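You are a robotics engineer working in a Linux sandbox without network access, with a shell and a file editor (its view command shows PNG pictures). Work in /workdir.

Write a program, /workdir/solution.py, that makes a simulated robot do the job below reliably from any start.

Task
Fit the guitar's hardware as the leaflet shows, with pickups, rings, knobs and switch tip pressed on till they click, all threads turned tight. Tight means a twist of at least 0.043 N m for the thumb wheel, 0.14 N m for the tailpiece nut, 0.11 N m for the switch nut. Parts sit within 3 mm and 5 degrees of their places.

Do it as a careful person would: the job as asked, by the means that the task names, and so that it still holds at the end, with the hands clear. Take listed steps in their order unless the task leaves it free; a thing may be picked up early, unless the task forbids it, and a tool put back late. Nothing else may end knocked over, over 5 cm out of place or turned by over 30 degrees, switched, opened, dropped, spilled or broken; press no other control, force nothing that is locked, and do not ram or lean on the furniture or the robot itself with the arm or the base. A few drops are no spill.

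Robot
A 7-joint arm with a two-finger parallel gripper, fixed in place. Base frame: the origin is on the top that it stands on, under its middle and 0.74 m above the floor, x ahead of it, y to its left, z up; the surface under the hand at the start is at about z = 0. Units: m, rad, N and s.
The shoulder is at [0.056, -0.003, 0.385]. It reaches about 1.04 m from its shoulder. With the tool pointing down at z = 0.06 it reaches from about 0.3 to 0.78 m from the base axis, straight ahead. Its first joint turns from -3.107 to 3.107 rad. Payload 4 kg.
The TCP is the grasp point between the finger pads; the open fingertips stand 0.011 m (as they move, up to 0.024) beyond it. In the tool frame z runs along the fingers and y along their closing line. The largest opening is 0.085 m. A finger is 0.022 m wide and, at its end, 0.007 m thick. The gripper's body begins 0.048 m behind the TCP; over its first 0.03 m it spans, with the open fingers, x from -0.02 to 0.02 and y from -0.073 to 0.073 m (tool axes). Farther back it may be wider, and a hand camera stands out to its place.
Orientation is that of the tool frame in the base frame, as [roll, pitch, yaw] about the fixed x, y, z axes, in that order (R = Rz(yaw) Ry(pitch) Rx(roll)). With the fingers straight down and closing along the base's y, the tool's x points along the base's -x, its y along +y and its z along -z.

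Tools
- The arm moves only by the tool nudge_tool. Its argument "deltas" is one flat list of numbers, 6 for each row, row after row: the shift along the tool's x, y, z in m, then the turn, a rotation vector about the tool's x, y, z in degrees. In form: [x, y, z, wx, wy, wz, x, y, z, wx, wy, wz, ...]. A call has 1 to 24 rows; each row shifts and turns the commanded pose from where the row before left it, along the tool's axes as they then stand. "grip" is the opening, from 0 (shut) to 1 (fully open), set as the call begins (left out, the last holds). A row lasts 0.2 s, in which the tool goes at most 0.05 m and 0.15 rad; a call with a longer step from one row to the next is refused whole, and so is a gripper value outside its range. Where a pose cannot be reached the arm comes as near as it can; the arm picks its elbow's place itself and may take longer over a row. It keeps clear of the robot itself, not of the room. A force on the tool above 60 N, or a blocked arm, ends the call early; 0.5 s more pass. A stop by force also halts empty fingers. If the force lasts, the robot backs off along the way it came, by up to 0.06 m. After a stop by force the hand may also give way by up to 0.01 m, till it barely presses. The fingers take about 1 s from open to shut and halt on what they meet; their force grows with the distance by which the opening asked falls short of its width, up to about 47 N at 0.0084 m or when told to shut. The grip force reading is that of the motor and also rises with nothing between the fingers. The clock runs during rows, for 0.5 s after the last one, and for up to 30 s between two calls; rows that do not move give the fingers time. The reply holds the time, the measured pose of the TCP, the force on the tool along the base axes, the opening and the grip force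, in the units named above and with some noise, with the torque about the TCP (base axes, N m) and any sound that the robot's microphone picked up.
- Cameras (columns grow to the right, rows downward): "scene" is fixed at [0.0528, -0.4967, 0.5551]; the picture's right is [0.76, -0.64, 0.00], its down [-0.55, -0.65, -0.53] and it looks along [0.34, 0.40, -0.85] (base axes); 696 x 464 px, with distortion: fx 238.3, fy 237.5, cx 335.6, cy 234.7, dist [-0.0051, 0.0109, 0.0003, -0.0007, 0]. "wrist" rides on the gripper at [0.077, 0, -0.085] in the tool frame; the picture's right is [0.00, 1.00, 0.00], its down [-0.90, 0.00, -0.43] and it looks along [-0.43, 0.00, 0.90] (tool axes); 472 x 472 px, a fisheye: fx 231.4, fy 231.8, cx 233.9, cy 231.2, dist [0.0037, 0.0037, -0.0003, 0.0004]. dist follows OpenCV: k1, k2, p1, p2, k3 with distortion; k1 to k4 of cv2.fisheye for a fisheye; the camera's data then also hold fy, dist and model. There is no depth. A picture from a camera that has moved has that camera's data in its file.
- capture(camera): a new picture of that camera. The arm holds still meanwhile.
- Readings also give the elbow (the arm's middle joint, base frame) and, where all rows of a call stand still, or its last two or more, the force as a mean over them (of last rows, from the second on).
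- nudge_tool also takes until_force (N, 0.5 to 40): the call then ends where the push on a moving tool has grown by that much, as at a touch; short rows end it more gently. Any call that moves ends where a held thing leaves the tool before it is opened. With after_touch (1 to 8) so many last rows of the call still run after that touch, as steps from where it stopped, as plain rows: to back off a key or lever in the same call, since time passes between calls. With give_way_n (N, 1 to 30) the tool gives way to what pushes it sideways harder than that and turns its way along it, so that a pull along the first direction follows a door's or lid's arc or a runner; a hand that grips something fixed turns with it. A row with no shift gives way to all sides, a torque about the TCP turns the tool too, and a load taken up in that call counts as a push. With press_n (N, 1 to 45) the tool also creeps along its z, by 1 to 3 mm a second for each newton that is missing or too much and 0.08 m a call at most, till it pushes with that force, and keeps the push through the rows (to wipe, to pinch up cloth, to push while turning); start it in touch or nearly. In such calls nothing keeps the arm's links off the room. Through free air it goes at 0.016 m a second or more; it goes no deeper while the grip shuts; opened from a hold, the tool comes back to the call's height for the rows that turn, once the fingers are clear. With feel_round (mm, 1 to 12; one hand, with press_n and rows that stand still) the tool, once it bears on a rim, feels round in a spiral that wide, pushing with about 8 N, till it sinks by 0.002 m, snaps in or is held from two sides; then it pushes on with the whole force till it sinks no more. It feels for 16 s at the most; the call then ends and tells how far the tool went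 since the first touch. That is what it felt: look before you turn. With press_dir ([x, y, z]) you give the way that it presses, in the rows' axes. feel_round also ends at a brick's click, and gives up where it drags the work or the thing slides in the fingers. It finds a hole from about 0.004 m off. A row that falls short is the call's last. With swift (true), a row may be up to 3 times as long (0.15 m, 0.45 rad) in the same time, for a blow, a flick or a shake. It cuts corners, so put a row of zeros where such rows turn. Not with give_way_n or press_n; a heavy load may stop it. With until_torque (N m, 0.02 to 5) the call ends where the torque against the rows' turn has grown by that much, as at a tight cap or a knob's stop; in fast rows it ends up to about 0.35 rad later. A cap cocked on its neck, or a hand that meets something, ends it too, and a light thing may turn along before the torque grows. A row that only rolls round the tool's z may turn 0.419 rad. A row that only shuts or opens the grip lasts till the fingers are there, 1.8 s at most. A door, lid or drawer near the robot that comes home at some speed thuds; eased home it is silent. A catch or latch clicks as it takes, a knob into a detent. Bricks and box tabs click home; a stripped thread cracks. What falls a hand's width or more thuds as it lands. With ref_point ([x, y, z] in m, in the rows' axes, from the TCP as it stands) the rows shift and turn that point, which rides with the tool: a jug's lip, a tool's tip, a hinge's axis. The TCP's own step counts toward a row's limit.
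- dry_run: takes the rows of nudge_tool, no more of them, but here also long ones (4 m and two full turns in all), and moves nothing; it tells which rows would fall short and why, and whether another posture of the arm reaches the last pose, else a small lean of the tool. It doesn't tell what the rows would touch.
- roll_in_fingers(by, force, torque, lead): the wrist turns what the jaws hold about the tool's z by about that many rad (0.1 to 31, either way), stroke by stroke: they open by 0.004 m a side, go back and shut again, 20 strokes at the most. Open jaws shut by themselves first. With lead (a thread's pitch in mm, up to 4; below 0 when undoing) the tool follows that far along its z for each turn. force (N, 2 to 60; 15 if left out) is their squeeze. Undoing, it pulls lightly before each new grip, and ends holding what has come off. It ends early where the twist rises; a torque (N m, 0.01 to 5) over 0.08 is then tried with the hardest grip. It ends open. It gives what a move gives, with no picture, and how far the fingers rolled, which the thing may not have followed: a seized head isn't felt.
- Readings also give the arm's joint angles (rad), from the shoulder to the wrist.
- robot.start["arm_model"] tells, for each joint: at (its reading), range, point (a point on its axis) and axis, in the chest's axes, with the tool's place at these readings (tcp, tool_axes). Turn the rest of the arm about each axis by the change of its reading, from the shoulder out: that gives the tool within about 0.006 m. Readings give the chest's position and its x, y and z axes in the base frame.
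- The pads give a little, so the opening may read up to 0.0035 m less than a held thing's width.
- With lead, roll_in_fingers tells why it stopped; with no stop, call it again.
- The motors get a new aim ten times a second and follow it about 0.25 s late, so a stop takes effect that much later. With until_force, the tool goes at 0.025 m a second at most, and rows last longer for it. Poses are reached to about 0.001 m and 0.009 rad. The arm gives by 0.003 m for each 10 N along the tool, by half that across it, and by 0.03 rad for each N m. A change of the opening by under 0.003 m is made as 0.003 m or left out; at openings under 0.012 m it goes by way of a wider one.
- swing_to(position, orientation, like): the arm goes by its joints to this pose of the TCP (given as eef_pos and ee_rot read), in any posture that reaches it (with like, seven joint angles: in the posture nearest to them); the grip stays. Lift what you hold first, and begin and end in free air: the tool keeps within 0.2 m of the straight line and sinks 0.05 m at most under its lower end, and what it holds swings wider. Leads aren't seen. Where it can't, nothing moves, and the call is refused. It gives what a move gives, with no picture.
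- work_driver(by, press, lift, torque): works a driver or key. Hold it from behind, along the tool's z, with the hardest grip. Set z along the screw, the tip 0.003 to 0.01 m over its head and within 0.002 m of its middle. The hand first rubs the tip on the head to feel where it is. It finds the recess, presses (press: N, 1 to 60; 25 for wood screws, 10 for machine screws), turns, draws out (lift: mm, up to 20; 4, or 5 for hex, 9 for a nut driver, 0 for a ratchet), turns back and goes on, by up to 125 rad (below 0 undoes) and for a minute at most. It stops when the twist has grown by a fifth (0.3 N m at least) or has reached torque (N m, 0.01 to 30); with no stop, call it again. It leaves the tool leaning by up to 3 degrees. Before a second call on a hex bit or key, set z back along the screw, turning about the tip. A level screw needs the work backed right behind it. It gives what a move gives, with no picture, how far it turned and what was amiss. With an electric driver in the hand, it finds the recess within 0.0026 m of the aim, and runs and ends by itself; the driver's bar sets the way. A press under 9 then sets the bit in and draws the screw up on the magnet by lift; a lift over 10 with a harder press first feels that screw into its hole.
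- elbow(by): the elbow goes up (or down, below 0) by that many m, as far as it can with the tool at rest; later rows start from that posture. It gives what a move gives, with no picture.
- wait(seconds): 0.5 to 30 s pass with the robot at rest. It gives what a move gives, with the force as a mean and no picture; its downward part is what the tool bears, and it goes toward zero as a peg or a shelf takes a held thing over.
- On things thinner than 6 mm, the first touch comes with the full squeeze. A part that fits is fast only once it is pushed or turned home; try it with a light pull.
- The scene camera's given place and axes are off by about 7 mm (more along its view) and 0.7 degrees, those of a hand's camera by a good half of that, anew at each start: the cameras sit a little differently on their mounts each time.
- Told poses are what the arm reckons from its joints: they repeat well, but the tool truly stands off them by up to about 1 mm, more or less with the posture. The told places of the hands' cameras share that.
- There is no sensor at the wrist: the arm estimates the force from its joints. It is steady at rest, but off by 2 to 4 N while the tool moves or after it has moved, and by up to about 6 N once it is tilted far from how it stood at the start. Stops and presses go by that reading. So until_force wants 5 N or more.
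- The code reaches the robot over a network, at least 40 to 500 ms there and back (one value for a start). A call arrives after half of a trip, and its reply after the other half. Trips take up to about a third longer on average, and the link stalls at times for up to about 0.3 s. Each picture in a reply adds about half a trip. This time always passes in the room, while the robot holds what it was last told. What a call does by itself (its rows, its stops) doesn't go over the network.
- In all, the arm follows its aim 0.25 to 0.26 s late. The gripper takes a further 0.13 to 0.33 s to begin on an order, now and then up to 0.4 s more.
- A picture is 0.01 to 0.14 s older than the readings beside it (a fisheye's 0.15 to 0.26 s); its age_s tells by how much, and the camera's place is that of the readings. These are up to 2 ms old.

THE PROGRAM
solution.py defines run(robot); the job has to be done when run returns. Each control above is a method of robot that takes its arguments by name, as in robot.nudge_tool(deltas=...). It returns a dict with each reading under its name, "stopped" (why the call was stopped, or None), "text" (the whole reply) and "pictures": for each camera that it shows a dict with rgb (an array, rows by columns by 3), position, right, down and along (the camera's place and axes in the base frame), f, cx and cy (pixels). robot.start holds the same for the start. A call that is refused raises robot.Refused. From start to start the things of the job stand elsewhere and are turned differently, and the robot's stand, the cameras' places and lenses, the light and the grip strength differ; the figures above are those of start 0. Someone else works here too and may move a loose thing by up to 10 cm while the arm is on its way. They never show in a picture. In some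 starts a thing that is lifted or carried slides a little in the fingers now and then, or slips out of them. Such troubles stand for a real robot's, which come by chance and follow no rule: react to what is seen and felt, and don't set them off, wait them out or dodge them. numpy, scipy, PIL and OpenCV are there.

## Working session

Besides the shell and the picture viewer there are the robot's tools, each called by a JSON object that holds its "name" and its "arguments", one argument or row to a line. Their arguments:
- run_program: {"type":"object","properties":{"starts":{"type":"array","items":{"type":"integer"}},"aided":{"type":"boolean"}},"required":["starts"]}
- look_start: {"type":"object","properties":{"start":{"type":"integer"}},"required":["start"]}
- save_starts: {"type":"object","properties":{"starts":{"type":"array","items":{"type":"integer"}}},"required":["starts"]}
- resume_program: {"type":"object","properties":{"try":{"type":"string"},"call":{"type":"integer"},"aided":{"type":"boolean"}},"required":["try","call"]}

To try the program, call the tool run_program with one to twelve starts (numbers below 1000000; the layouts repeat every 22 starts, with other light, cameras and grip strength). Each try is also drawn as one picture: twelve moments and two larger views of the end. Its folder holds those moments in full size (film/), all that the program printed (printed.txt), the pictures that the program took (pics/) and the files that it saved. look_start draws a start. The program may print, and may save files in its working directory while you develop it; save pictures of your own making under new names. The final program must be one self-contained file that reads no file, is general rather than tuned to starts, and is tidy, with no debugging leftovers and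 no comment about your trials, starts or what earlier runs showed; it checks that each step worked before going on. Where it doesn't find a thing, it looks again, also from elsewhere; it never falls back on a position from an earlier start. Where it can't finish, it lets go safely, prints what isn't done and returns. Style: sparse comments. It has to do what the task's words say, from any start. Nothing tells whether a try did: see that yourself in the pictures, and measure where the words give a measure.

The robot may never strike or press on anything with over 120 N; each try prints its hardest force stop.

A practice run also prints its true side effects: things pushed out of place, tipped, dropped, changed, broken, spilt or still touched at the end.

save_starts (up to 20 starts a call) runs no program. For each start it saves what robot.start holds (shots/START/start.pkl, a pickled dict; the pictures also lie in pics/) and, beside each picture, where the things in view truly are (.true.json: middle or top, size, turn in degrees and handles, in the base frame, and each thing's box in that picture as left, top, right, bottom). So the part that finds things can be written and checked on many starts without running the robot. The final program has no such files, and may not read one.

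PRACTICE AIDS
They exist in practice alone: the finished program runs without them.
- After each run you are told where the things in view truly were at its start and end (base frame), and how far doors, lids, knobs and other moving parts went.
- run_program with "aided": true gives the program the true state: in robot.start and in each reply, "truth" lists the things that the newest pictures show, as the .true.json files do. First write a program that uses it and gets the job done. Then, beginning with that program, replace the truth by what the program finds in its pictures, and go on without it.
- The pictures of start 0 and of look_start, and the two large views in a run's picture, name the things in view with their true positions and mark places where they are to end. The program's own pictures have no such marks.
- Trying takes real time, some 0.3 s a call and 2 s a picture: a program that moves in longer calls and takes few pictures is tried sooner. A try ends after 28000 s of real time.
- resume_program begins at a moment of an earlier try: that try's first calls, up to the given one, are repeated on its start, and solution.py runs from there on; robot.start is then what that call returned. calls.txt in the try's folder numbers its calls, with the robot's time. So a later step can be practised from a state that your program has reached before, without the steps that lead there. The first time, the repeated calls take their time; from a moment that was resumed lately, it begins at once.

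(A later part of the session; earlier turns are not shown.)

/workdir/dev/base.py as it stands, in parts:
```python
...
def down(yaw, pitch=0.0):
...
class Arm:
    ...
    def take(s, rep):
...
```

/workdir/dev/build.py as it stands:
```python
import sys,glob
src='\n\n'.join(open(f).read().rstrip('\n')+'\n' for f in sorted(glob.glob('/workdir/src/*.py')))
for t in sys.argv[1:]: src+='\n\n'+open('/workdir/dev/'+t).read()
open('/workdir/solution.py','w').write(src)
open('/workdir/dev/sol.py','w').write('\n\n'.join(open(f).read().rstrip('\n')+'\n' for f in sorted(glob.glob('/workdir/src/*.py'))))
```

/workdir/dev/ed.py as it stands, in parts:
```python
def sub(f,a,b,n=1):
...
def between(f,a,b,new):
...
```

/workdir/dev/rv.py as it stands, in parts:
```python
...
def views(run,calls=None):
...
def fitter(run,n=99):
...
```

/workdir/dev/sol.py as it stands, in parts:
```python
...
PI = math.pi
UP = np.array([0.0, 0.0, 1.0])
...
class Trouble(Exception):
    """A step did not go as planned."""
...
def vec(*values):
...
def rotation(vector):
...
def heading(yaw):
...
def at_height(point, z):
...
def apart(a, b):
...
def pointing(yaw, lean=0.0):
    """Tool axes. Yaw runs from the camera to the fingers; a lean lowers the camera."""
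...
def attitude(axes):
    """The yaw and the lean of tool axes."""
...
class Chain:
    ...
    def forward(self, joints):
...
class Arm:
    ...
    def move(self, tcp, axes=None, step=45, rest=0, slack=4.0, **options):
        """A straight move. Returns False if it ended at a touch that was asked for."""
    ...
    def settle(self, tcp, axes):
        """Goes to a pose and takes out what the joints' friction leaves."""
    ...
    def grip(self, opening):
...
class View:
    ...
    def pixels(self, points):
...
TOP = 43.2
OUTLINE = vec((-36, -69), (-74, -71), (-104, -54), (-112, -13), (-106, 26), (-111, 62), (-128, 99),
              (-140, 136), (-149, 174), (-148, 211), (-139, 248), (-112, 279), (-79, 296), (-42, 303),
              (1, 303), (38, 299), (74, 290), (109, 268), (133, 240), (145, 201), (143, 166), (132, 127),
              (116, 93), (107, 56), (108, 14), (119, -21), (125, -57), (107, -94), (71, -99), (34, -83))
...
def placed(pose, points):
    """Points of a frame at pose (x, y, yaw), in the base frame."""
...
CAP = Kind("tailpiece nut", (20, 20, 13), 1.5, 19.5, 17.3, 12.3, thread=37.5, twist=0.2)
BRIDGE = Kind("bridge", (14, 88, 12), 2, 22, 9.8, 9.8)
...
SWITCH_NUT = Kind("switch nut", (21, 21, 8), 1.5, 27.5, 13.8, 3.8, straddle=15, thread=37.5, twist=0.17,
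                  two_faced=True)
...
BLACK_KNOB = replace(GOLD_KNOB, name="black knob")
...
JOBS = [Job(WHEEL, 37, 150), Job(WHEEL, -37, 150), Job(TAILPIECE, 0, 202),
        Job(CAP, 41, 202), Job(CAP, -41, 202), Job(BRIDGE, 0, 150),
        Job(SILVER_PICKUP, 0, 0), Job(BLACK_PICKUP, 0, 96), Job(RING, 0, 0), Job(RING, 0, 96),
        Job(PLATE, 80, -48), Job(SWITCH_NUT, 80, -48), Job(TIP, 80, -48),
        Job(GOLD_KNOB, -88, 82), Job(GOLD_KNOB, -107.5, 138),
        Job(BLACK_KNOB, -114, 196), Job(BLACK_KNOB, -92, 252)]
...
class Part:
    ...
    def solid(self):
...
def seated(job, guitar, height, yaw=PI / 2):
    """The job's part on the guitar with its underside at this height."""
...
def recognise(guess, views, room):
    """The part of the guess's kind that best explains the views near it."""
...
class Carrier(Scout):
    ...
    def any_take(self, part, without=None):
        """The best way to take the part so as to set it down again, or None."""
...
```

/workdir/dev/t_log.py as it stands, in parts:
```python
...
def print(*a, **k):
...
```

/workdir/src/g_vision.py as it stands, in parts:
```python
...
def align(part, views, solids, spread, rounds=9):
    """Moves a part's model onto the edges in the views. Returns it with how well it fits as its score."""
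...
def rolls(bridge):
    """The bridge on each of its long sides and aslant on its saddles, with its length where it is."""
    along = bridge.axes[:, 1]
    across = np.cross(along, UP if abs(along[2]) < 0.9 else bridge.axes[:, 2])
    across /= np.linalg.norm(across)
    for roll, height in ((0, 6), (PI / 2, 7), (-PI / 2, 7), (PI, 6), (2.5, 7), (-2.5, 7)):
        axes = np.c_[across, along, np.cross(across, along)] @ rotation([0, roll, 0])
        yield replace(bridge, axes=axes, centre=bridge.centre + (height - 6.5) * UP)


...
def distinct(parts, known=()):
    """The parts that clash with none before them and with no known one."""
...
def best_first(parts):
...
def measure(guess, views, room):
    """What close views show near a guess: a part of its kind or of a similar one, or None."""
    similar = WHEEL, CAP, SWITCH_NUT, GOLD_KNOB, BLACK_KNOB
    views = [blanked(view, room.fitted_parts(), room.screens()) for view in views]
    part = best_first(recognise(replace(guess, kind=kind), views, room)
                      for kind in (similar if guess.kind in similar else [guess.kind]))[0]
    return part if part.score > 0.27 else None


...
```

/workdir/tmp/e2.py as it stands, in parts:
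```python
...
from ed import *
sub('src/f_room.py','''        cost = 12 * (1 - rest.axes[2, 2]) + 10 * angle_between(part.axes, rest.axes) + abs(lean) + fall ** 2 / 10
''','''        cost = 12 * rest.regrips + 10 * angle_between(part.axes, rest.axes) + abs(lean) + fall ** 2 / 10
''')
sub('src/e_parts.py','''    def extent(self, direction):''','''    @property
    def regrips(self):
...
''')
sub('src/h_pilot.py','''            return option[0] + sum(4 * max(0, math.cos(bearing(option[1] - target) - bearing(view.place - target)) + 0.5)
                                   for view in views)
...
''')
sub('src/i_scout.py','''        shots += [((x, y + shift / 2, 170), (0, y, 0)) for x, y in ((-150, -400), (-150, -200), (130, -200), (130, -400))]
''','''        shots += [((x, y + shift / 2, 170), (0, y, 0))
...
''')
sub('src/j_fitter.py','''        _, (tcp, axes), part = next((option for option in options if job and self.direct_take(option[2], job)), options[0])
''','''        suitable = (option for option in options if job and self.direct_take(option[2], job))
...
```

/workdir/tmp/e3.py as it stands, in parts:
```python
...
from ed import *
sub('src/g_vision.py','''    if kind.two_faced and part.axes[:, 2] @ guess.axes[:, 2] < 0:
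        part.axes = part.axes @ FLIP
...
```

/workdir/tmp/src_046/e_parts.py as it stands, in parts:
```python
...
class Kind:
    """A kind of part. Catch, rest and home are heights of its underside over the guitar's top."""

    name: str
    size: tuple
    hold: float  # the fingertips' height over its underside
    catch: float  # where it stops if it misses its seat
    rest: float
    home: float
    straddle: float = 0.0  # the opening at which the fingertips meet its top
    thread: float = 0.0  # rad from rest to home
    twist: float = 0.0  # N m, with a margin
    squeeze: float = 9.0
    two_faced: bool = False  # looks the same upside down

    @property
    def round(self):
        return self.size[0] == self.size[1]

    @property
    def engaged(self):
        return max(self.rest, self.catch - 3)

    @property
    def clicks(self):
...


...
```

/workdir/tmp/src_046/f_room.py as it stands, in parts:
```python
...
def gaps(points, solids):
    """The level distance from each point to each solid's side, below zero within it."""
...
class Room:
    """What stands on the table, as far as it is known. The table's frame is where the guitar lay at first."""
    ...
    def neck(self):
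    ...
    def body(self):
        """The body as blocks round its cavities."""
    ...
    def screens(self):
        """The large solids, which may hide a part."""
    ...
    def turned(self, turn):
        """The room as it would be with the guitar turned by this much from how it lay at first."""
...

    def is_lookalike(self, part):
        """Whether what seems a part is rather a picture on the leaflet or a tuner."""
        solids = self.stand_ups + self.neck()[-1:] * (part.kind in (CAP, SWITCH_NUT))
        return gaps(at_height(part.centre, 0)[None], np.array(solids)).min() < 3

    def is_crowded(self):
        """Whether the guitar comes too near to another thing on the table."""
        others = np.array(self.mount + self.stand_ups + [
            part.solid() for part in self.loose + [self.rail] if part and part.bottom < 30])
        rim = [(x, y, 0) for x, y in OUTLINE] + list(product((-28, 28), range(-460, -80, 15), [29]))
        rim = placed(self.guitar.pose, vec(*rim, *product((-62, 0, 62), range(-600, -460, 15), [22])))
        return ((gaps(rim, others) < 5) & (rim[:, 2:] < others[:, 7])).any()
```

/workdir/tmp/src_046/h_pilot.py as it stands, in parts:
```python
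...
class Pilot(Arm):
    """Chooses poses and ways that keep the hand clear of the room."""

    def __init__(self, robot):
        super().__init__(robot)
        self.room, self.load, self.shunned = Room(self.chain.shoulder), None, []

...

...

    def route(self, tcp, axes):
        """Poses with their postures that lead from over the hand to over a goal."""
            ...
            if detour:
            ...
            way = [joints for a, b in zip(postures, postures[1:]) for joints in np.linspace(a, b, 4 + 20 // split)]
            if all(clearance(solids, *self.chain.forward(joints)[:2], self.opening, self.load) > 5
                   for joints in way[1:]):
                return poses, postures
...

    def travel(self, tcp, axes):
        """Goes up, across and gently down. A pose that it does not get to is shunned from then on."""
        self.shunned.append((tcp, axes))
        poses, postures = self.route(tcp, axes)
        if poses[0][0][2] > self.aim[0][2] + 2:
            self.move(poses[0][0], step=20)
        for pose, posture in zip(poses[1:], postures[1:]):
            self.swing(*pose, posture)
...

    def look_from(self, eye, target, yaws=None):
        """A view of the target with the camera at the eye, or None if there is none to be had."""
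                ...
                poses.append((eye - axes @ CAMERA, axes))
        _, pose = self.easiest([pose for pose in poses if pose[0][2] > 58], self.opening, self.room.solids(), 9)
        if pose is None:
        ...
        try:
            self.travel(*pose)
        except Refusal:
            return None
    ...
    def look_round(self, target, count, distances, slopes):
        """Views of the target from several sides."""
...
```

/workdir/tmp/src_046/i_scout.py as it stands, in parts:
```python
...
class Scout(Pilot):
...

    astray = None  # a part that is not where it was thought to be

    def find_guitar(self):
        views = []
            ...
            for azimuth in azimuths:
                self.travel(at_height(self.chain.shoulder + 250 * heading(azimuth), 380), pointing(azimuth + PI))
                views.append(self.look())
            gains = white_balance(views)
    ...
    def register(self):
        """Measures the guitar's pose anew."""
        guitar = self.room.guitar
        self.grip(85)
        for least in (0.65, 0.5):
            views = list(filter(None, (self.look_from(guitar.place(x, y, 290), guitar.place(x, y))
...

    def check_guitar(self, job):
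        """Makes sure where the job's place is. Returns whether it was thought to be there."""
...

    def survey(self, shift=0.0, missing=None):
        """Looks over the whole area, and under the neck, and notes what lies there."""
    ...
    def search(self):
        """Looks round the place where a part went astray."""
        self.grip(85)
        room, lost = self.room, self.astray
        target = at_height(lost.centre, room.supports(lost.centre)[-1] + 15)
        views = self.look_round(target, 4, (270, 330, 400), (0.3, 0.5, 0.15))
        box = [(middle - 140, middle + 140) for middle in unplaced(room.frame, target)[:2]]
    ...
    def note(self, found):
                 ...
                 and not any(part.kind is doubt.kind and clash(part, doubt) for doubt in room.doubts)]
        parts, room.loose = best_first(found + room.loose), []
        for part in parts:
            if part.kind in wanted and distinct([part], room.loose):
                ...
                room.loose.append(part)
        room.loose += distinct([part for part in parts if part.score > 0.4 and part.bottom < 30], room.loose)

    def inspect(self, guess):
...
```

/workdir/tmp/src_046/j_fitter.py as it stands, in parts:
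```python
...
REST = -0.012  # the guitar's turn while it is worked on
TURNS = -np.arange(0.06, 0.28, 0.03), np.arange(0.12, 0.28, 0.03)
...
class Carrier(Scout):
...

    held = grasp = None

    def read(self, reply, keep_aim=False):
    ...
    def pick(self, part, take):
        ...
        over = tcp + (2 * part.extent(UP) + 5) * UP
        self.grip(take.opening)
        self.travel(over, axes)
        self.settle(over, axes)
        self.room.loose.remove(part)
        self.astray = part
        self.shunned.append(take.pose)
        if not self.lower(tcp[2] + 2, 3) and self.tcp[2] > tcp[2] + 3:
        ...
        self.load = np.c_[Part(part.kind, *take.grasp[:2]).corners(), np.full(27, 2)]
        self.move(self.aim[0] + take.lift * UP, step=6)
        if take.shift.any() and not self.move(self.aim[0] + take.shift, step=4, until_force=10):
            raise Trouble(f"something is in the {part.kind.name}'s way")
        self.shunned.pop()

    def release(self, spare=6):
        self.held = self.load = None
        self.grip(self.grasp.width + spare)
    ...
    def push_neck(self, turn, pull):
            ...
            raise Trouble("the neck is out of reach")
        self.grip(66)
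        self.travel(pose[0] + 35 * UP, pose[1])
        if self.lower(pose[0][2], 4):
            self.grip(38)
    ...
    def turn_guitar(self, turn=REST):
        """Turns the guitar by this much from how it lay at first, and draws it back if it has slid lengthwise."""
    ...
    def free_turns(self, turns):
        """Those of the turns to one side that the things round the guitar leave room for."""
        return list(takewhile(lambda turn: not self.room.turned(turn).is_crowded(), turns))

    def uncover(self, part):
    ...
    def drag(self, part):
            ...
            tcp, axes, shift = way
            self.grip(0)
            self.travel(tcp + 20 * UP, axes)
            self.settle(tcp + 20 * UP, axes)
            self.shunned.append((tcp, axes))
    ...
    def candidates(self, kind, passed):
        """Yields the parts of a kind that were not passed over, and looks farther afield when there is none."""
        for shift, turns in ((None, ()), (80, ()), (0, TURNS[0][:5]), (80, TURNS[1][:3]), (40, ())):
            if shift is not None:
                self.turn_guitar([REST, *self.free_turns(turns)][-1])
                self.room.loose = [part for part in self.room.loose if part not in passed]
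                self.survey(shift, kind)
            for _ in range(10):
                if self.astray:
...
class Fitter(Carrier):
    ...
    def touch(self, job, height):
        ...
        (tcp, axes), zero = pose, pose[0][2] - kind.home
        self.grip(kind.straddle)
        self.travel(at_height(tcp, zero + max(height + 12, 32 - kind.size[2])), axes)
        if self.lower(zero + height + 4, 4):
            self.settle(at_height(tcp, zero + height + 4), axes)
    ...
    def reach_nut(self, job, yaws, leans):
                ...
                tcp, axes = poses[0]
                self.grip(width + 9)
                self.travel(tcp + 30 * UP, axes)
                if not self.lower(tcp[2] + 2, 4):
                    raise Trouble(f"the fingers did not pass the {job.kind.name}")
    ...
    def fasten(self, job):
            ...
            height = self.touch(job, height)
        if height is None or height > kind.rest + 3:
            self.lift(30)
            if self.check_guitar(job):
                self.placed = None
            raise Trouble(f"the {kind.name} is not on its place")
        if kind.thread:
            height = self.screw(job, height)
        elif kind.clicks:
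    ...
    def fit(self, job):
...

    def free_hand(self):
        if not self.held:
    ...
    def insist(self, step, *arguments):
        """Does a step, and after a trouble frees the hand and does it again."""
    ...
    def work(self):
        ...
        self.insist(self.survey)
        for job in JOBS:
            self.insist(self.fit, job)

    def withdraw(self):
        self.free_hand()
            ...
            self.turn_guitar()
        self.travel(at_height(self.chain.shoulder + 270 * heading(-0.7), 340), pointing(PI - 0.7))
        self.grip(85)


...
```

```bash
cd /workdir && grep -h "inspect.*\* ->.*err" runs/04[3-6]*/log.txt | sed -E 's/.*-> ([a-z ]+) 1.00 \[[^]]*\] (t[0-9]+)\*? err \[([^]]*)\].*tilt (.*)/\1|\2|\3|\4/' | awk -F'|' '{split($3,e," "); d=sqrt(e[1]^2+e[2]^2+e[3]^2); print (d<6?"ok ":"BAD"), $1, $2, "true", $4}' | sort | uniq -c | awk '$2=="BAD" || $0 !~ /t0 |t90 |t180 /' | head -70
```

```text
      1 BAD black knob t106 true 0
      1 BAD black knob t73 true 0
      1 BAD black knob t83 true 0
      1 BAD bridge t117 true 6
      1 BAD bridge t180 true 13
      1 BAD bridge t85 true 143
      1 BAD pickup ring t12 true 0
      1 BAD silver pickup t114 true 29
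      1 BAD silver pickup t7 true 25
      1 BAD silver pickup t91 true 29
      1 BAD switch nut t84 true 180
      1 BAD tailpiece t0 true 143
      1 ok  bridge t100 true 143
      1 ok  bridge t101 true 90
      1 ok  bridge t169 true 0
      1 ok  bridge t173 true 13
      1 ok  bridge t84 true 90
      1 ok  bridge t93 true 143
      1 ok  bridge t95 true 143
      1 ok  bridge t96 true 143
      1 ok  gold knob t17 true 16
      1 ok  gold knob t170 true 169
      1 ok  gold knob t171 true 169
      1 ok  gold knob t172 true 169
      1 ok  gold knob t20 true 23
      1 ok  pickup ring t10 true 15
      1 ok  pickup ring t11 true 16
      1 ok  pickup ring t13 true 16
      1 ok  pickup ring t14 true 16
      1 ok  pickup ring t15 true 16
      1 ok  pickup ring t17 true 27
      1 ok  pickup ring t19 true 15
      1 ok  pickup ring t20 true 16
      2 ok  pickup ring t21 true 15
      1 ok  pickup ring t21 true 16
      1 ok  pickup ring t9 true 16
      1 ok  silver pickup t10 true 17
      1 ok  switch nut t13 true 12
      1 ok  switch nut t14 true 12
      2 ok  switch plate t7 true 174
      1 ok  tailpiece nut t7 true 0
      1 ok  tailpiece t91 true 92
```

```bash
cd /workdir && cat > tmp/e47.py <<'EOF'
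import sys; sys.path.insert(0,'dev')
from ed import *
# opening is changed only after the rise
P='src/h_pilot.py'
sub(P,'''    def route(self, tcp, axes):''','''    def route(self, tcp, axes, opening):''')
sub(P,'''*self.chain.forward(joints)[:2], self.opening, self.load) > 5
                   for joints in way[1:]):''','''*self.chain.forward(joints)[:2], opening, self.load) > 5 for joints in way[1:]):''')
sub(P,'''    def travel(self, tcp, axes):
        """Goes up, across and gently down. A pose that it does not get to is shunned from then on."""
        self.shunned.append((tcp, axes))
        poses, postures = self.route(tcp, axes)
        if poses[0][0][2] > self.aim[0][2] + 2:
            self.move(poses[0][0], step=20)
''','''    def travel(self, tcp, axes, opening=None):
        """Goes up, sets the opening, goes across and gently down. A pose that it does not get to is shunned."""
        opening = self.opening if opening is None else opening
        self.shunned.append((tcp, axes))
        poses, postures = self.route(tcp, axes, opening)
        if poses[0][0][2] > self.aim[0][2] + 2:
            self.move(poses[0][0], step=20)
        if not self.held and abs(opening - self.opening) > 1.5:
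            self.grip(opening)
''')
sub(P,'''self.room, self.load, self.shunned = Room(self.chain.shoulder), None, []''','''self.room, self.shunned = Room(self.chain.shoulder), []''')
sub(P,'''    """Chooses poses and ways that keep the hand clear of the room."""
''','''    """Chooses poses and ways that keep the hand clear of the room."""

    held = load = None  # the part in the fingers, and points round it in the tool's frame
''')
sub(P,'''if pose[0][2] > 58], self.opening, self.room.solids(), 9)''','''if pose[0][2] > 58], 85, self.room.solids(), 9)''')
sub(P,'''            self.travel(*pose)
''','''            self.travel(*pose, 85)
''')
S='src/i_scout.py'
sub(S,'''                self.travel(at_height(self.chain.shoulder + 250 * heading(azimuth), 380), pointing(azimuth + PI))
''','''                self.travel(at_height(self.chain.shoulder + 250 * heading(azimuth), 380), pointing(azimuth + PI), 85)
''')
sub(S,'''        self.grip(85)
''','',99)
between(S,'''    def check_guitar(self, job):''','''    def survey''','''    def overview(self):
        guitar = self.room.guitar
        return list(filter(None, [self.look_from(guitar.place(45, 90, 300), guitar.place(45, 90))]))

    def check_guitar(self, job):
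        """Makes sure where the job's place is. Returns whether it was thought to be there."""
        guitar = self.room.guitar
        pose, place = guitar.pose, guitar.place(job.x, job.y)
        if guitar.fit(self.overview(), reaches=(5, 2)) > 0.5 and apart(guitar.place(job.x, job.y), place) < 1.3:
            guitar.pose = pose
        else:
            self.register()
        return apart(guitar.place(job.x, job.y), place) < 2.5

    def sees(self, job):
        """Whether the job's part is seen on its place."""
        seat = seated(job, self.room.guitar, job.kind.home)

        def shown(views):
            return align(seat, views, self.room.screens(), (0.7, 0.7, 0, 0, 0, 0.005), 6).score > 0.29

        return shown(self.overview()) or shown(self.look_round(seat.centre, 2, (215, 270), (0.33, 0.55)))

''')
sub(S,'''    astray = None  # a part that is not where it was thought to be
''','''    astray = None  # a part that is not where it was thought to be
    fallen = ()  # the kinds of which one may lie anywhere and any way up
''')
sub(S,'''        room, lost = self.room, self.astray
''','''        room, lost = self.room, self.astray
        self.fallen += (lost.kind,) * lost.tumbled
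''')
sub(S,'''        room.loose += distinct([part for part in parts if part.score > 0.4 and part.bottom < 30], room.loose)
''','''        room.loose += distinct([part for part in parts if part.kind in kinds and part.score > 0.4 and part.bottom < 30],
                               room.loose)
''')
sub(S,'''        parts, room.loose = best_first(found + room.loose), []
''','''        kinds, parts, room.loose = set(wanted), best_first(found + room.loose), []
''')
R='src/f_room.py'
between(R,'''    def is_lookalike''',None,'''    def is_lookalike(self, part):
        """Whether what seems a part is rather a picture on the leaflet, a tuner or a piece of the guitar."""
        solids, guitar = self.stand_ups + self.neck()[-1:] * (part.kind in (CAP, SWITCH_NUT)), self.neck() + self.body()
        level = [solid for solid in guitar if solid[6] + 2 < part.centre[2] < solid[7] - 2]
        return any(gaps(at_height(part.centre, 0)[None], np.array([solid])) < least
                   for group, least in ((solids, 3), (level, -8)) for solid in group)

    def leeway(self):
        """The gaps between the guitar and each of the other things on the table."""
        others = np.array(self.mount[1:] + self.stand_ups + [
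            part.solid() for part in self.loose + [self.rail] if part and part.bottom < 30])
        rim = [(x, y, 0) for x, y in OUTLINE] + list(product((-28, 28), range(-460, -80, 15), [29]))
        rim = placed(self.guitar.pose, vec(*rim, *product((-62, 0, 62), range(-600, -460, 15), [22])))
        return np.where(rim[:, 2:] < others[:, 7], gaps(rim, others), 99).min(0)
''')
sub('src/g_vision.py','''    return part if part.score > 0.27 else None
''','''    shadowy = part.kind is BLACK_KNOB and not part.flat
    return part if part.score > (0.36 if shadowy else 0.27) else None
''')
F='src/j_fitter.py'
sub(F,'''    held = grasp = None
''','''    grasp = None
''')
sub(F,'''        self.grip(take.opening)
        self.travel(over, axes)
        self.settle(over, axes)
        self.room.loose.remove(part)
        self.astray = part
''','''        self.travel(over, axes, take.opening)
        self.settle(over, axes)
        self.room.loose.remove(part)
        self.astray, unladen = part, self.force[2]
''')
sub(F,'''        self.move(self.aim[0] + take.lift * UP, step=6)
''','''        self.move(self.aim[0] + take.lift * UP, step=6)
        if self.force[2] < unladen - 10:
            self.move(tcp, step=3)
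            self.release()
            self.astray = part
            raise Trouble(f"the {part.kind.name} did not come free")
''')
sub(F,'''        self.grip(66)
        self.travel(pose[0] + 35 * UP, pose[1])
''','''        self.travel(pose[0] + 35 * UP, pose[1], 66)
''')
sub(F,'''        return list(takewhile(lambda turn: not self.room.turned(turn).is_crowded(), turns))
''','''        least = np.minimum(self.room.turned(REST).leeway() - 1, 5)
        return list(takewhile(lambda turn: (self.room.turned(turn).leeway() > least).all(), turns))
''')
sub(F,'''            self.grip(0)
            self.travel(tcp + 20 * UP, axes)
''','''            self.travel(tcp + 20 * UP, axes, 0)
''')
sub(F,'''        for shift, turns in ((None, ()), (80, ()), (0, TURNS[0][:5]), (80, TURNS[1][:3]), (40, ())):
            if shift is not None:
                self.turn_guitar([REST, *self.free_turns(turns)][-1])
                self.room.loose = [part for part in self.room.loose if part not in passed]
                self.survey(shift, kind)
''','''        for shift, turns, thorough in ((None, (), False), (80, (), False), (0, TURNS[0][:5], False),
                                       (80, TURNS[1][:3], False), (40, (), True), (40, TURNS[0][:5], True)):
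            if shift is not None:
                self.turn_guitar([REST, *self.free_turns(turns)][-1])
                self.room.loose = [part for part in self.room.loose if part not in passed]
                self.survey(shift, kind if thorough or kind in self.fallen else None)
''')
sub(F,'''        self.grip(kind.straddle)
        self.travel(at_height(tcp, zero + max(height + 12, 32 - kind.size[2])), axes)
''','''        self.travel(at_height(tcp, zero + max(height + 12, 32 - kind.size[2])), axes, kind.straddle)
''')
sub(F,'''                self.grip(width + 9)
                self.travel(tcp + 30 * UP, axes)
''','''                self.travel(tcp + 30 * UP, axes, width + 9)
''')
sub(F,'''        if height is None or height > kind.rest + 3:
''','''        if height is None or height > kind.rest + 3 or (kind.rest == kind.home and not self.sees(job)):
''')
sub(F,'''        self.travel(at_height(self.chain.shoulder + 270 * heading(-0.7), 340), pointing(PI - 0.7))
        self.grip(85)
''','''        self.travel(at_height(self.chain.shoulder + 270 * heading(-0.7), 340), pointing(PI - 0.7), 85)
''')
sub(F,'''    def free_hand(self):''','''    def review(self, done):
        """After a job, strikes off a part that nothing holds down and that has left its place."""
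        room = self.room
        self.check_guitar(done)
        self.turn_guitar()
        for job, holder in zip(JOBS, JOBS[1:]):
            free = job.kind.rest == job.kind.home and not (holder.kind.thread and holder in room.fitted)
            if free and job in room.fitted and not self.sees(job):
                room.fitted.remove(job)
                self.placed = seated(job, room.guitar, job.kind.home)
                return

    def free_hand(self):''')
sub(F,'''        for job in JOBS:
            self.insist(self.fit, job)
''','''        for _ in range(len(JOBS) + 5):
            job = next((job for job in JOBS if job not in self.room.fitted), None)
            if job:
                self.insist(self.fit, job)
                self.insist(self.review, job)
''')
EOF
python tmp/e47.py && python dev/build.py && awk 'length>120{print FILENAME": "FNR}' src/*.py; grep -n "self.grip(" src/*.py
```

```text
src/h_pilot.py:74:            self.grip(opening)
src/j_fitter.py:79:        self.grip(take.grasp.width - part.kind.squeeze)
src/j_fitter.py:96:        self.grip(self.grasp.width + spare)
src/j_fitter.py:153:            self.grip(38)
src/j_fitter.py:156:            self.grip(66)
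src/j_fitter.py:385:            self.grip(job.kind.size[0] + 9)
src/j_fitter.py:469:            self.grip(self.opening + 8)
```

```bash
cd /workdir && cat > tmp/e48.py <<'EOF'
import sys; sys.path.insert(0,'dev')
from ed import *
P='src/h_pilot.py'
sub(P,'''self.room, self.shunned = Room(self.chain.shoulder), []''','''self.room, self.load, self.shunned = Room(self.chain.shoulder), None, []''')
sub(P,'''
    held = load = None  # the part in the fingers, and points round it in the tool's frame
''','')
sub(P,'if not self.held and abs(opening','if abs(opening')
F='src/j_fitter.py'
sub(F,'''    grasp = None
''','''    held = grasp = None
''')
sub(F,'(kind.rest == kind.home and not self.sees(job))','(kind.lies and not self.sees(job))')
sub(F,'''            free = job.kind.rest == job.kind.home and not (holder.kind.thread and holder in room.fitted)
            if free and job in room.fitted and not self.sees(job):
''','''            pinned = holder.kind.thread and holder in room.fitted
            if job.kind.lies and job in room.fitted and not pinned and not self.sees(job):
''')
sub('src/e_parts.py','''    @property
    def clicks(self):
        return self.home < self.rest and not self.thread
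''','''    @property
    def lies(self):
        return self.home == self.rest

    @property
    def clicks(self):
        return not self.lies and not self.thread
''')
S='src/i_scout.py'
sub(S,'''        self.fallen += (lost.kind,) * lost.tumbled
''','''        if lost.tumbled:
            self.fallen += (lost.kind,)
''')
R='src/f_room.py'
between(R,'''    def is_lookalike''','    def leeway','''    def is_lookalike(self, part):
        """Whether what seems a part is rather a picture on the leaflet, a tuner or a piece of the guitar."""
        place, guitar = at_height(part.centre, 0)[None], np.array(self.neck() + self.body())
        level = (guitar[:, 6] + 2 < part.centre[2]) & (part.centre[2] < guitar[:, 7] - 2)
        decoys = self.stand_ups + self.neck()[-1:] * (part.kind in (CAP, SWITCH_NUT))
        return gaps(place, np.array(decoys)).min() < 3 or (gaps(place, guitar[level]) < -8).any()

''')
EOF
python tmp/e48.py && python dev/build.py && sed -n 1,14p src/h_pilot.py
cat > tmp/r24.py <<'EOF'
import re,glob,numpy as np
D=[]
for f in sorted(glob.glob('runs/04[3-6]*/trace.txt')):
    L=open(f).read().split('\n'); un=None; st=0
    for l in L:
        m=re.search(r'F \[([^]]*)\]',l)
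        if not m: continue
        fz=float(m.group(1).split()[2]); who=l.split()[2]
        if who.endswith('pick>travel>swing'): st=1
        elif who.endswith('pick>settle>move') and st==1: un=fz
        elif who.endswith('pick>lower>move'): st=2
        elif who.endswith('pick>move') and st==2: D.append((round(fz-un,1),f[5:-10],l.split()[0])); st=0
D.sort(); print(len(D),D[:14],D[len(D)//2],D[-3:])
EOF
python tmp/r24.py
```

```text
CARRY = 125.0


def both_ways(*values):
    return [0.0] + [sign * value for value in values for sign in (1, -1)]


class Pilot(Arm):
    """Chooses poses and ways that keep the hand clear of the room."""

    def __init__(self, robot):
        super().__init__(robot)
        self.room, self.load, self.shunned = Room(self.chain.shoulder), None, []

794 [(-15.7, '046_start84', '1707'), (-4.9, '046_start77', '1646'), (-4.8, '046_start5', '360'), (-4.7, '043_start43', '1254'), (-4.7, '044_start44', '6816'), (-4.6, '044_start57', '3760'), (-4.5, '044_start52', '333'), (-4.2, '045_start10', '214'), (-4.2, '046_start77', '1405'), (-4.1, '043_start27', '891'), (-4.1, '044_start57', '612'), (-4.1, '046_start84', '1353'), (-4.0, '044_start57', '3681'), (-4.0, '044_start57', '513')] (-1.2, '044_start54', '3800') [(1.7, '044_start44', '3120'), (1.9, '044_start58', '575'), (1.9, '044_start61', '1901')]
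```

```bash
cd /workdir && (python dev/reg_plan.py 0 1 2 3 4 5 6 7 8 9 10 > tmp/p1.txt 2>&1 & python dev/reg_plan.py 11 12 13 14 15 16 17 18 19 20 21 > tmp/p2.txt 2>&1; wait); cat tmp/p1.txt tmp/p2.txt | cut -c1-330
```

```text
0 37s pickup ring: turn-13 | switch nut: down(0)
1 37s black knob: turn-6
2 31s pickup ring: turn-13
3 33s thumb wheel: down(0) | silver pickup: pick(l15 sh0 w70) down(0) | pickup ring: turn-11
4 25s thumb wheel: down(0)
5 15s black pickup: pick(l37 sh12 w38) down(0)
6 36s thumb wheel: pick(l37 sh0 w19) down(0) | pickup ring: turn13 turn-1 | switch tip: pick(l43 sh0 w12)
7 29s thumb wheel: down(0) | pickup ring: turn11 turn-1
8 27s gold knob: turn8 turn-1 | black knob: turn-8
9 31s pickup ring: turn-9 | switch tip: down(0)
10 37s pickup ring: turn-6 | switch tip: down(0) | black knob: turn8 turn-1
11 35s pickup ring: turn-9 | switch tip: down(0)
12 39s pickup ring: turn11 turn-1 | switch tip: down(90) pick(l-37 sh0 w12)
13 38s pickup ring: turn-6 | black knob: turn-6
14 32s pickup ring: turn-13 | switch tip: down(0)
15 32s pickup ring: turn-11
16 36s pickup ring: turn-11 | switch tip: pick(l37 sh0 w12) | gold knob: pick(l43 sh0 w25) down(0)
17 30s pickup ring: turn-4
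18 36s thumb wheel: down(0) | pickup ring: turn11 turn-1 | switch tip: pick(l32 sh0 w12) down(0) | gold knob: pick(l37 sh0 w25) down(0)
19 27s thumb wheel: down(0) | silver pickup: pick(l15 sh0 w70) down(0) | pickup ring: turn-13 | gold knob: turn-11
20 21s thumb wheel: down(0) | silver pickup: pick(l15 sh0 w70) down(0) | black knob: turn-8
21 26s bridge: down(0) | switch tip: down(0)
```

```bash
cd /workdir && cat > tmp/r25.py <<'EOF'
import sys; sys.path.insert(0,'dev')
from rv import *
np.set_printoptions(suppress=True,precision=2,linewidth=200)
run='046_start75'
caps=[int(l.split()[0])+1 for l in open(f'runs/{run}/trace.txt') if 'look wait' in l and ('check_guitar' in l or 'register' in l) and int(l.split()[0])>1500]
V=views(run,set(caps)); f=fitter(run,99); room=f.room
for c in caps:
    v=V[c]; g=copy(room.guitar); room.guitar=g
    T=[t for t in v.truth if t['name']=='electric guitar']
    B=[t for t in v.truth if t['name']=='guitar bridge']
    sh=g.fit([v],reaches=(25,12,5,2))
    seat=seated(JOBS[5],g,BRIDGE.home)
    print(c,'%.2f'%sh,(g.pose-room.frame)*[1,1,57.3],'%.2f'%align(seat,[v],room.screens(),(.7,.7,0,0,0,.005),6).score,B and (np.array(B[0]['centre'])*1000,B[0]['tilt']))
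EOF
python tmp/r25.py
```

```text
1506 1.00 [-1.9  -0.6  -0.78] 0.36 (array([303.,  70.,  59.]), 0)
1533 1.00 [-1.88 -0.58 -0.78] 0.38 (array([303.,  70.,  59.]), 0)
1579 0.99 [-1.84 -0.49 -0.78] 0.36 (array([303.,  70.,  59.]), 0)
1602 1.00 [-1.96 -0.35 -0.82] 0.36 (array([303.,  70.,  59.]), 0)
1690 1.00 [-35.34   2.37 -10.63] 0.23 (array([296.,  75.,  67.]), 38)
1693 1.00 [-34.97   2.39 -10.66] 0.16 (array([296.,  75.,  67.]), 38)
1697 0.94 [-34.96   2.13 -10.63] 0.26 (array([296.,  75.,  67.]), 38)
1744 1.00 [-35.35   2.15 -10.62] 0.17 (array([296.,  75.,  67.]), 38)
1759 1.00 [-4.28 -1.07 -0.79] 0.21 (array([301.,  74.,  67.]), 39)
1763 1.00 [-3.72 -0.85 -0.85] 0.08 (array([301.,  74.,  67.]), 39)
1767 0.93 [-3.64 -0.83 -0.75] 0.23 (array([301.,  74.,  67.]), 39)
```

```bash
cd /workdir && cat > tmp/e49.py <<'EOF'
import sys; sys.path.insert(0,'dev')
from ed import *
S='src/i_scout.py'
between(S,'    def sees(self','    def survey','''    def sees(self, job, close=False):
        """Whether the job's part is seen on its place."""
        seat = seated(job, self.room.guitar, job.kind.home)
        views = self.look_round(seat.centre, 2, (215, 270), (0.33, 0.55)) if close else self.overview()
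        return align(seat, views, self.room.screens(), (0.7, 0.7, 0, 0, 0, 0.005), 6).score > (0.27 if close else 0.31)

''')
F='src/j_fitter.py'
sub(F,'(kind.lies and not self.sees(job))','(kind.lies and not (self.sees(job) or self.sees(job, True)))')
between(F,'    def review','    def free_hand','''    def review(self, done):
        """Strikes off and returns a job whose part nothing holds down and is not plainly on its place, if any."""
        room = self.room
        self.check_guitar(done)
        self.turn_guitar()
        for job, holder in zip(JOBS, JOBS[1:]):
            pinned = holder.kind.thread and holder in room.fitted
            if job.kind.lies and job in room.fitted and not pinned and not self.sees(job):
                room.fitted.remove(job)
                self.placed = seated(job, room.guitar, job.kind.home)
                return job
        return None

''')
between(F,'        for _ in range(len(JOBS) + 5)','    def withdraw','''        for job in JOBS:
            self.insist(self.fit, job)
            doubted = self.insist(self.review, job)
            if doubted:
                self.insist(self.fit, doubted)

''')
EOF
python tmp/e49.py && python dev/build.py && awk 'length>120{print FILENAME": "FNR}' src/*.py; ls runs/046_start75 | head -40; sed -n 100,112p runs/046_start75/calls.txt | cut -c1-400; ls runs/046_start75/pics | sed -n 20,26p; cat runs/046_start75/pics/$(ls runs/046_start75/pics | grep json | sed -n 12p) | head -c 900
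```

```text
calls.txt
film
film.png
log.txt
pics
printed.txt
shots.pkl
solution.py
state00.pkl
state01.pkl
state02.pkl
state03.pkl
state04.pkl
state05.pkl
state06.pkl
state07.pkl
state08.pkl
state09.pkl
state10.pkl
state11.pkl
state12.pkl
state13.pkl
state14.pkl
state15.pkl
state16.pkl
state99.pkl
trace.txt
100 161.8 s capture
101 164.1 s swing_to
102 165.2 s wait
103 165.3 s capture
104 167.5 s swing_to
105 169.7 s nudge_tool
106 170.8 s wait
107 170.9 s capture
108 171.9 s nudge_tool
109 173.8 s swing_to
110 175.1 s nudge_tool
111 176.2 s wait
112 176.3 s capture
032_wrist.png
037_wrist.json
037_wrist.png
045_wrist.json
045_wrist.png
050_wrist.json
050_wrist.png
{"position": [0.3438, 0.0091, 0.2985], "right": [0.8262, -0.5635, 0.0011], "down": [-0.5097, -0.7463, 0.4282], "along": [-0.2404, -0.3542, -0.9037], "f": 231.4, "cx": 233.9, "cy": 231.2, "fy": 231.8, "dist": [0.0037, 0.0037, -0.0003, 0.0004], "model": "fisheye", "age_s": 0.161}
```

```bash
cd /workdir && (timeout 280 python dev/fuzz.py 100 25 > tmp/p1.txt 2>&1 & timeout 280 python dev/fuzz.py 200 25 > tmp/p2.txt 2>&1; wait); cat tmp/p1.txt tmp/p2.txt | cut -c1-250
cat > tmp/r26.py <<'EOF'
# offline check of review / sees / note on a logged state
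import sys; sys.path.insert(0,'dev')
from rv import *
run='046_start75'; V=views(run,{1602,1690,1693,1697,1744,1759,1763,1767})
f=fitter(run,99); f.overview=lambda:[V[1759]]; f.register=lambda: f.room.guitar.fit([V[1759]],reaches=(25,12,5,2)); f.turn_guitar=lambda:None
f.look_round=lambda *a:[V[1759],V[1763],V[1767]]
print(f.review(JOBS[16]), f.sees(JOBS[5],True))
f.astray=replace(f.placed,tumbled=True); f.search()
for p in f.room.loose: print(p.kind.name,'%.2f'%p.score,p.centre.round(),np.degrees(p.tilt).round(),bool(f.any_take(p)))
print(f.fallen, f.free_turns(TURNS[0]), f.free_turns(TURNS[1]))
EOF
python tmp/r26.py
```

```text
20 20
ok   seed 208 layout 19 job 16 black knob [-48. 234.  56.] t90 7s drag([11.0, 26.0] 0s) down(90) pick(l-37 sh0 w25)
ok   seed 214 layout 0 job 1 thumb wheel [-100. -187.   10.] t90 4s drag([20.0, -20.0] 2s) down(0)
22 22
Job(kind=Kind(name='bridge', size=(14, 88, 12), hold=2, catch=22, rest=9.8, home=9.8, straddle=0.0, thread=0.0, twist=0.0, squeeze=9.0, two_faced=False), x=0, y=150) False
bridge 0.29 [420. 203.   8.] 174.0 False
(Kind(name='bridge', size=(14, 88, 12), hold=2, catch=22, rest=9.8, home=9.8, straddle=0.0, thread=0.0, twist=0.0, squeeze=9.0, two_faced=False),) [] []
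```

```bash
cd /workdir && python - <<'EOF'
import sys; sys.path.insert(0,'dev')
from ed import *
sub('src/f_room.py','''        others = np.array(self.mount[1:] + self.stand_ups + [
            part.solid() for part in self.loose + [self.rail] if part and part.bottom < 30])
''','''        things = [part for part in self.loose if part.score > 0.4 and part.bottom < 30] + [self.rail]
        others = np.array(self.mount[1:] + self.stand_ups + [thing.solid() for thing in things if thing])
''')
EOF
python dev/build.py; cat >> tmp/r26.py <<'EOF'
lost=replace(f.placed,tumbled=True)
for cs in ([1759,1763,1767],):
    p=recognise(lost,[V[c] for c in cs],f.room); print('%.2f'%p.score,p.centre.round(1),np.degrees(p.tilt).round(),p.axes.round(2), bool(f.any_take(p)))
EOF
python tmp/r26.py | cut -c1-200
python - <<'EOF'
import sys; sys.path.insert(0,'/workdir/dev')
from rv import *
V=views('046_start75',{1759,1763,1767}); ims=[]
for v in V.values():
    x,y=v.pixels(vec(301,74,67)).astype(int); im=np.pad(v.rgb,((60,60),(60,60),(0,0)))[y:y+120,x:x+120]
    ims.append(cv2.resize(im,None,fx=3.5,fy=3.5,interpolation=cv2.INTER_CUBIC))
cv2.imwrite('/workdir/tmp/hop.png',np.hstack(ims)[:,:,::-1].clip(0,255).astype(np.uint8))
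EOF
```

```text
Job(kind=Kind(name='bridge', size=(14, 88, 12), hold=2, catch=22, rest=9.8, home=9.8, straddle=0.0, thread=0.0, twist=0.0, squeeze=9.0, two_faced=False), x=0, y=150) False
bridge 0.29 [420. 203.   8.] 174.0 False
(Kind(name='bridge', size=(14, 88, 12), hold=2, catch=22, rest=9.8, home=9.8, straddle=0.0, thread=0.0, twist=0.0, squeeze=9.0, two_faced=False),) [np.float64(-0.06), np.float64(-0.09), np.float64(-0.
0.25 [295.   70.8  38.6] 90.0 [[ 0.   -1.   -0.01]
 [-0.    0.01 -1.  ]
 [ 1.    0.    0.  ]] False
```

View /workdir/tmp/hop.png

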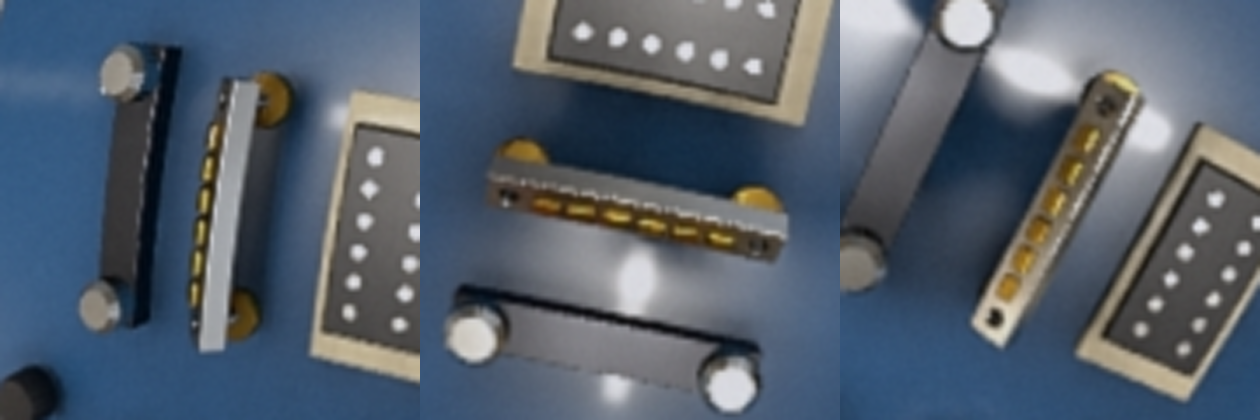

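```bash
cd /workdir && python - <<'EOF'
import sys; sys.path.insert(0,'dev')
from ed import *
sub('src/g_vision.py','''    """The bridge on each of its long sides and aslant on its saddles, with its length where it is."""''','''    """The bridge on each long side, aslant on its saddles and cocked on its posts, with its length where it is."""''')
sub('src/g_vision.py','''    for roll, height in ((0, 6), (PI / 2, 7), (-PI / 2, 7), (PI, 6), (2.5, 7), (-2.5, 7)):
        axes = np.c_[across, along, np.cross(across, along)] @ rotation([0, roll, 0])
        yield replace(bridge, axes=axes, centre=bridge.centre + (height - 6.5) * UP)
''','''    for roll in (0, PI / 2, -PI / 2, PI, 2.5, -2.5) + (0.65, -0.65) * int(bridge.centre[2] > TOP + 18):
        axes = np.c_[across, along, np.cross(across, along)] @ rotation([0, roll, 0])
        yield replace(bridge, axes=axes, centre=bridge.centre + (0.5 if roll % PI else -0.5) * UP)
''')
sub('src/j_fitter.py','''            if self.check_guitar(job):
                self.placed = None
''','''            if self.check_guitar(job):
                self.placed = None
                if height is not None and height > kind.rest + 3:
                    self.room.loose.append(replace(seated(job, self.room.guitar, height), score=0.3, tumbled=True))
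''')
EOF
python dev/build.py; cat > tmp/r27.py <<'EOF'
import sys; sys.path.insert(0,'dev')
from rv import *
run='046_start75'; V=views(run,{1602,1690,1693,1697,1744,1759,1763,1767})
f=fitter(run,99); f.room.fitted.remove(JOBS[5])
for cs in ([1759,1763,1767],[1690,1693,1697,1744]):
  f.room.guitar.fit([V[c] for c in cs],reaches=(50,25,12,5,2))
  for h in (19,21,23):
    g=replace(seated(JOBS[5],f.room.guitar,h),tumbled=True)
    p=measure(g,[V[c] for c in cs],f.room)
    if p:
        t=f.any_take(p); print('%.2f'%p.score,p.centre.round(1),np.degrees(p.tilt).round(),p.axes[:,2].round(2), t and (t.opening,np.degrees(attitude(t.pose[1])).round(),t.lift,t.shift))
    else: print(None)
EOF
python tmp/r27.py
```

```text
0.30 [300.8  73.8  67.1] 37.0 [0.04 0.61 0.79] (np.float64(33.00636650355786), array([-178.,   10.]), 32, array([0., 0., 0.]))
0.30 [300.8  73.8  67.1] 37.0 [0.05 0.61 0.79] (np.float64(33.34764202801015), array([-177.,   10.]), 32, array([0., 0., 0.]))
0.30 [300.8  73.8  67.1] 37.0 [0.05 0.61 0.79] (np.float64(33.454372012046775), array([-177.,   10.]), 32, array([0., 0., 0.]))
None
None
None
```

```bash
cd /workdir && python dev/build.py && cp -r src tmp/src_047 && awk 'length>120{print FILENAME": "FNR}' solution.py; python -c "import ast;ast.parse(open('solution.py').read())"; tail -12 solution.py; python dev/reg_plan.py 6 | cut -c1-200
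```

```text
        self.travel(at_height(self.chain.shoulder + 270 * heading(-0.7), 340), pointing(PI - 0.7), 85)


def run(robot):
    fitter = Fitter(robot)
    for step in (fitter.work, lambda: fitter.insist(fitter.withdraw)):
        try:
            step()
        except Trouble as trouble:
            print(f"Stopped: {trouble}")
    missing = [job.kind.name for job in JOBS if job not in fitter.room.fitted]
    print(f"Not done: {', '.join(missing)}" if missing else "All the hardware is fitted.")
6 35s thumb wheel: pick(l37 sh0 w19) down(0) | pickup ring: turn13 turn-1 | switch tip: pick(l43 sh0 w12)
```

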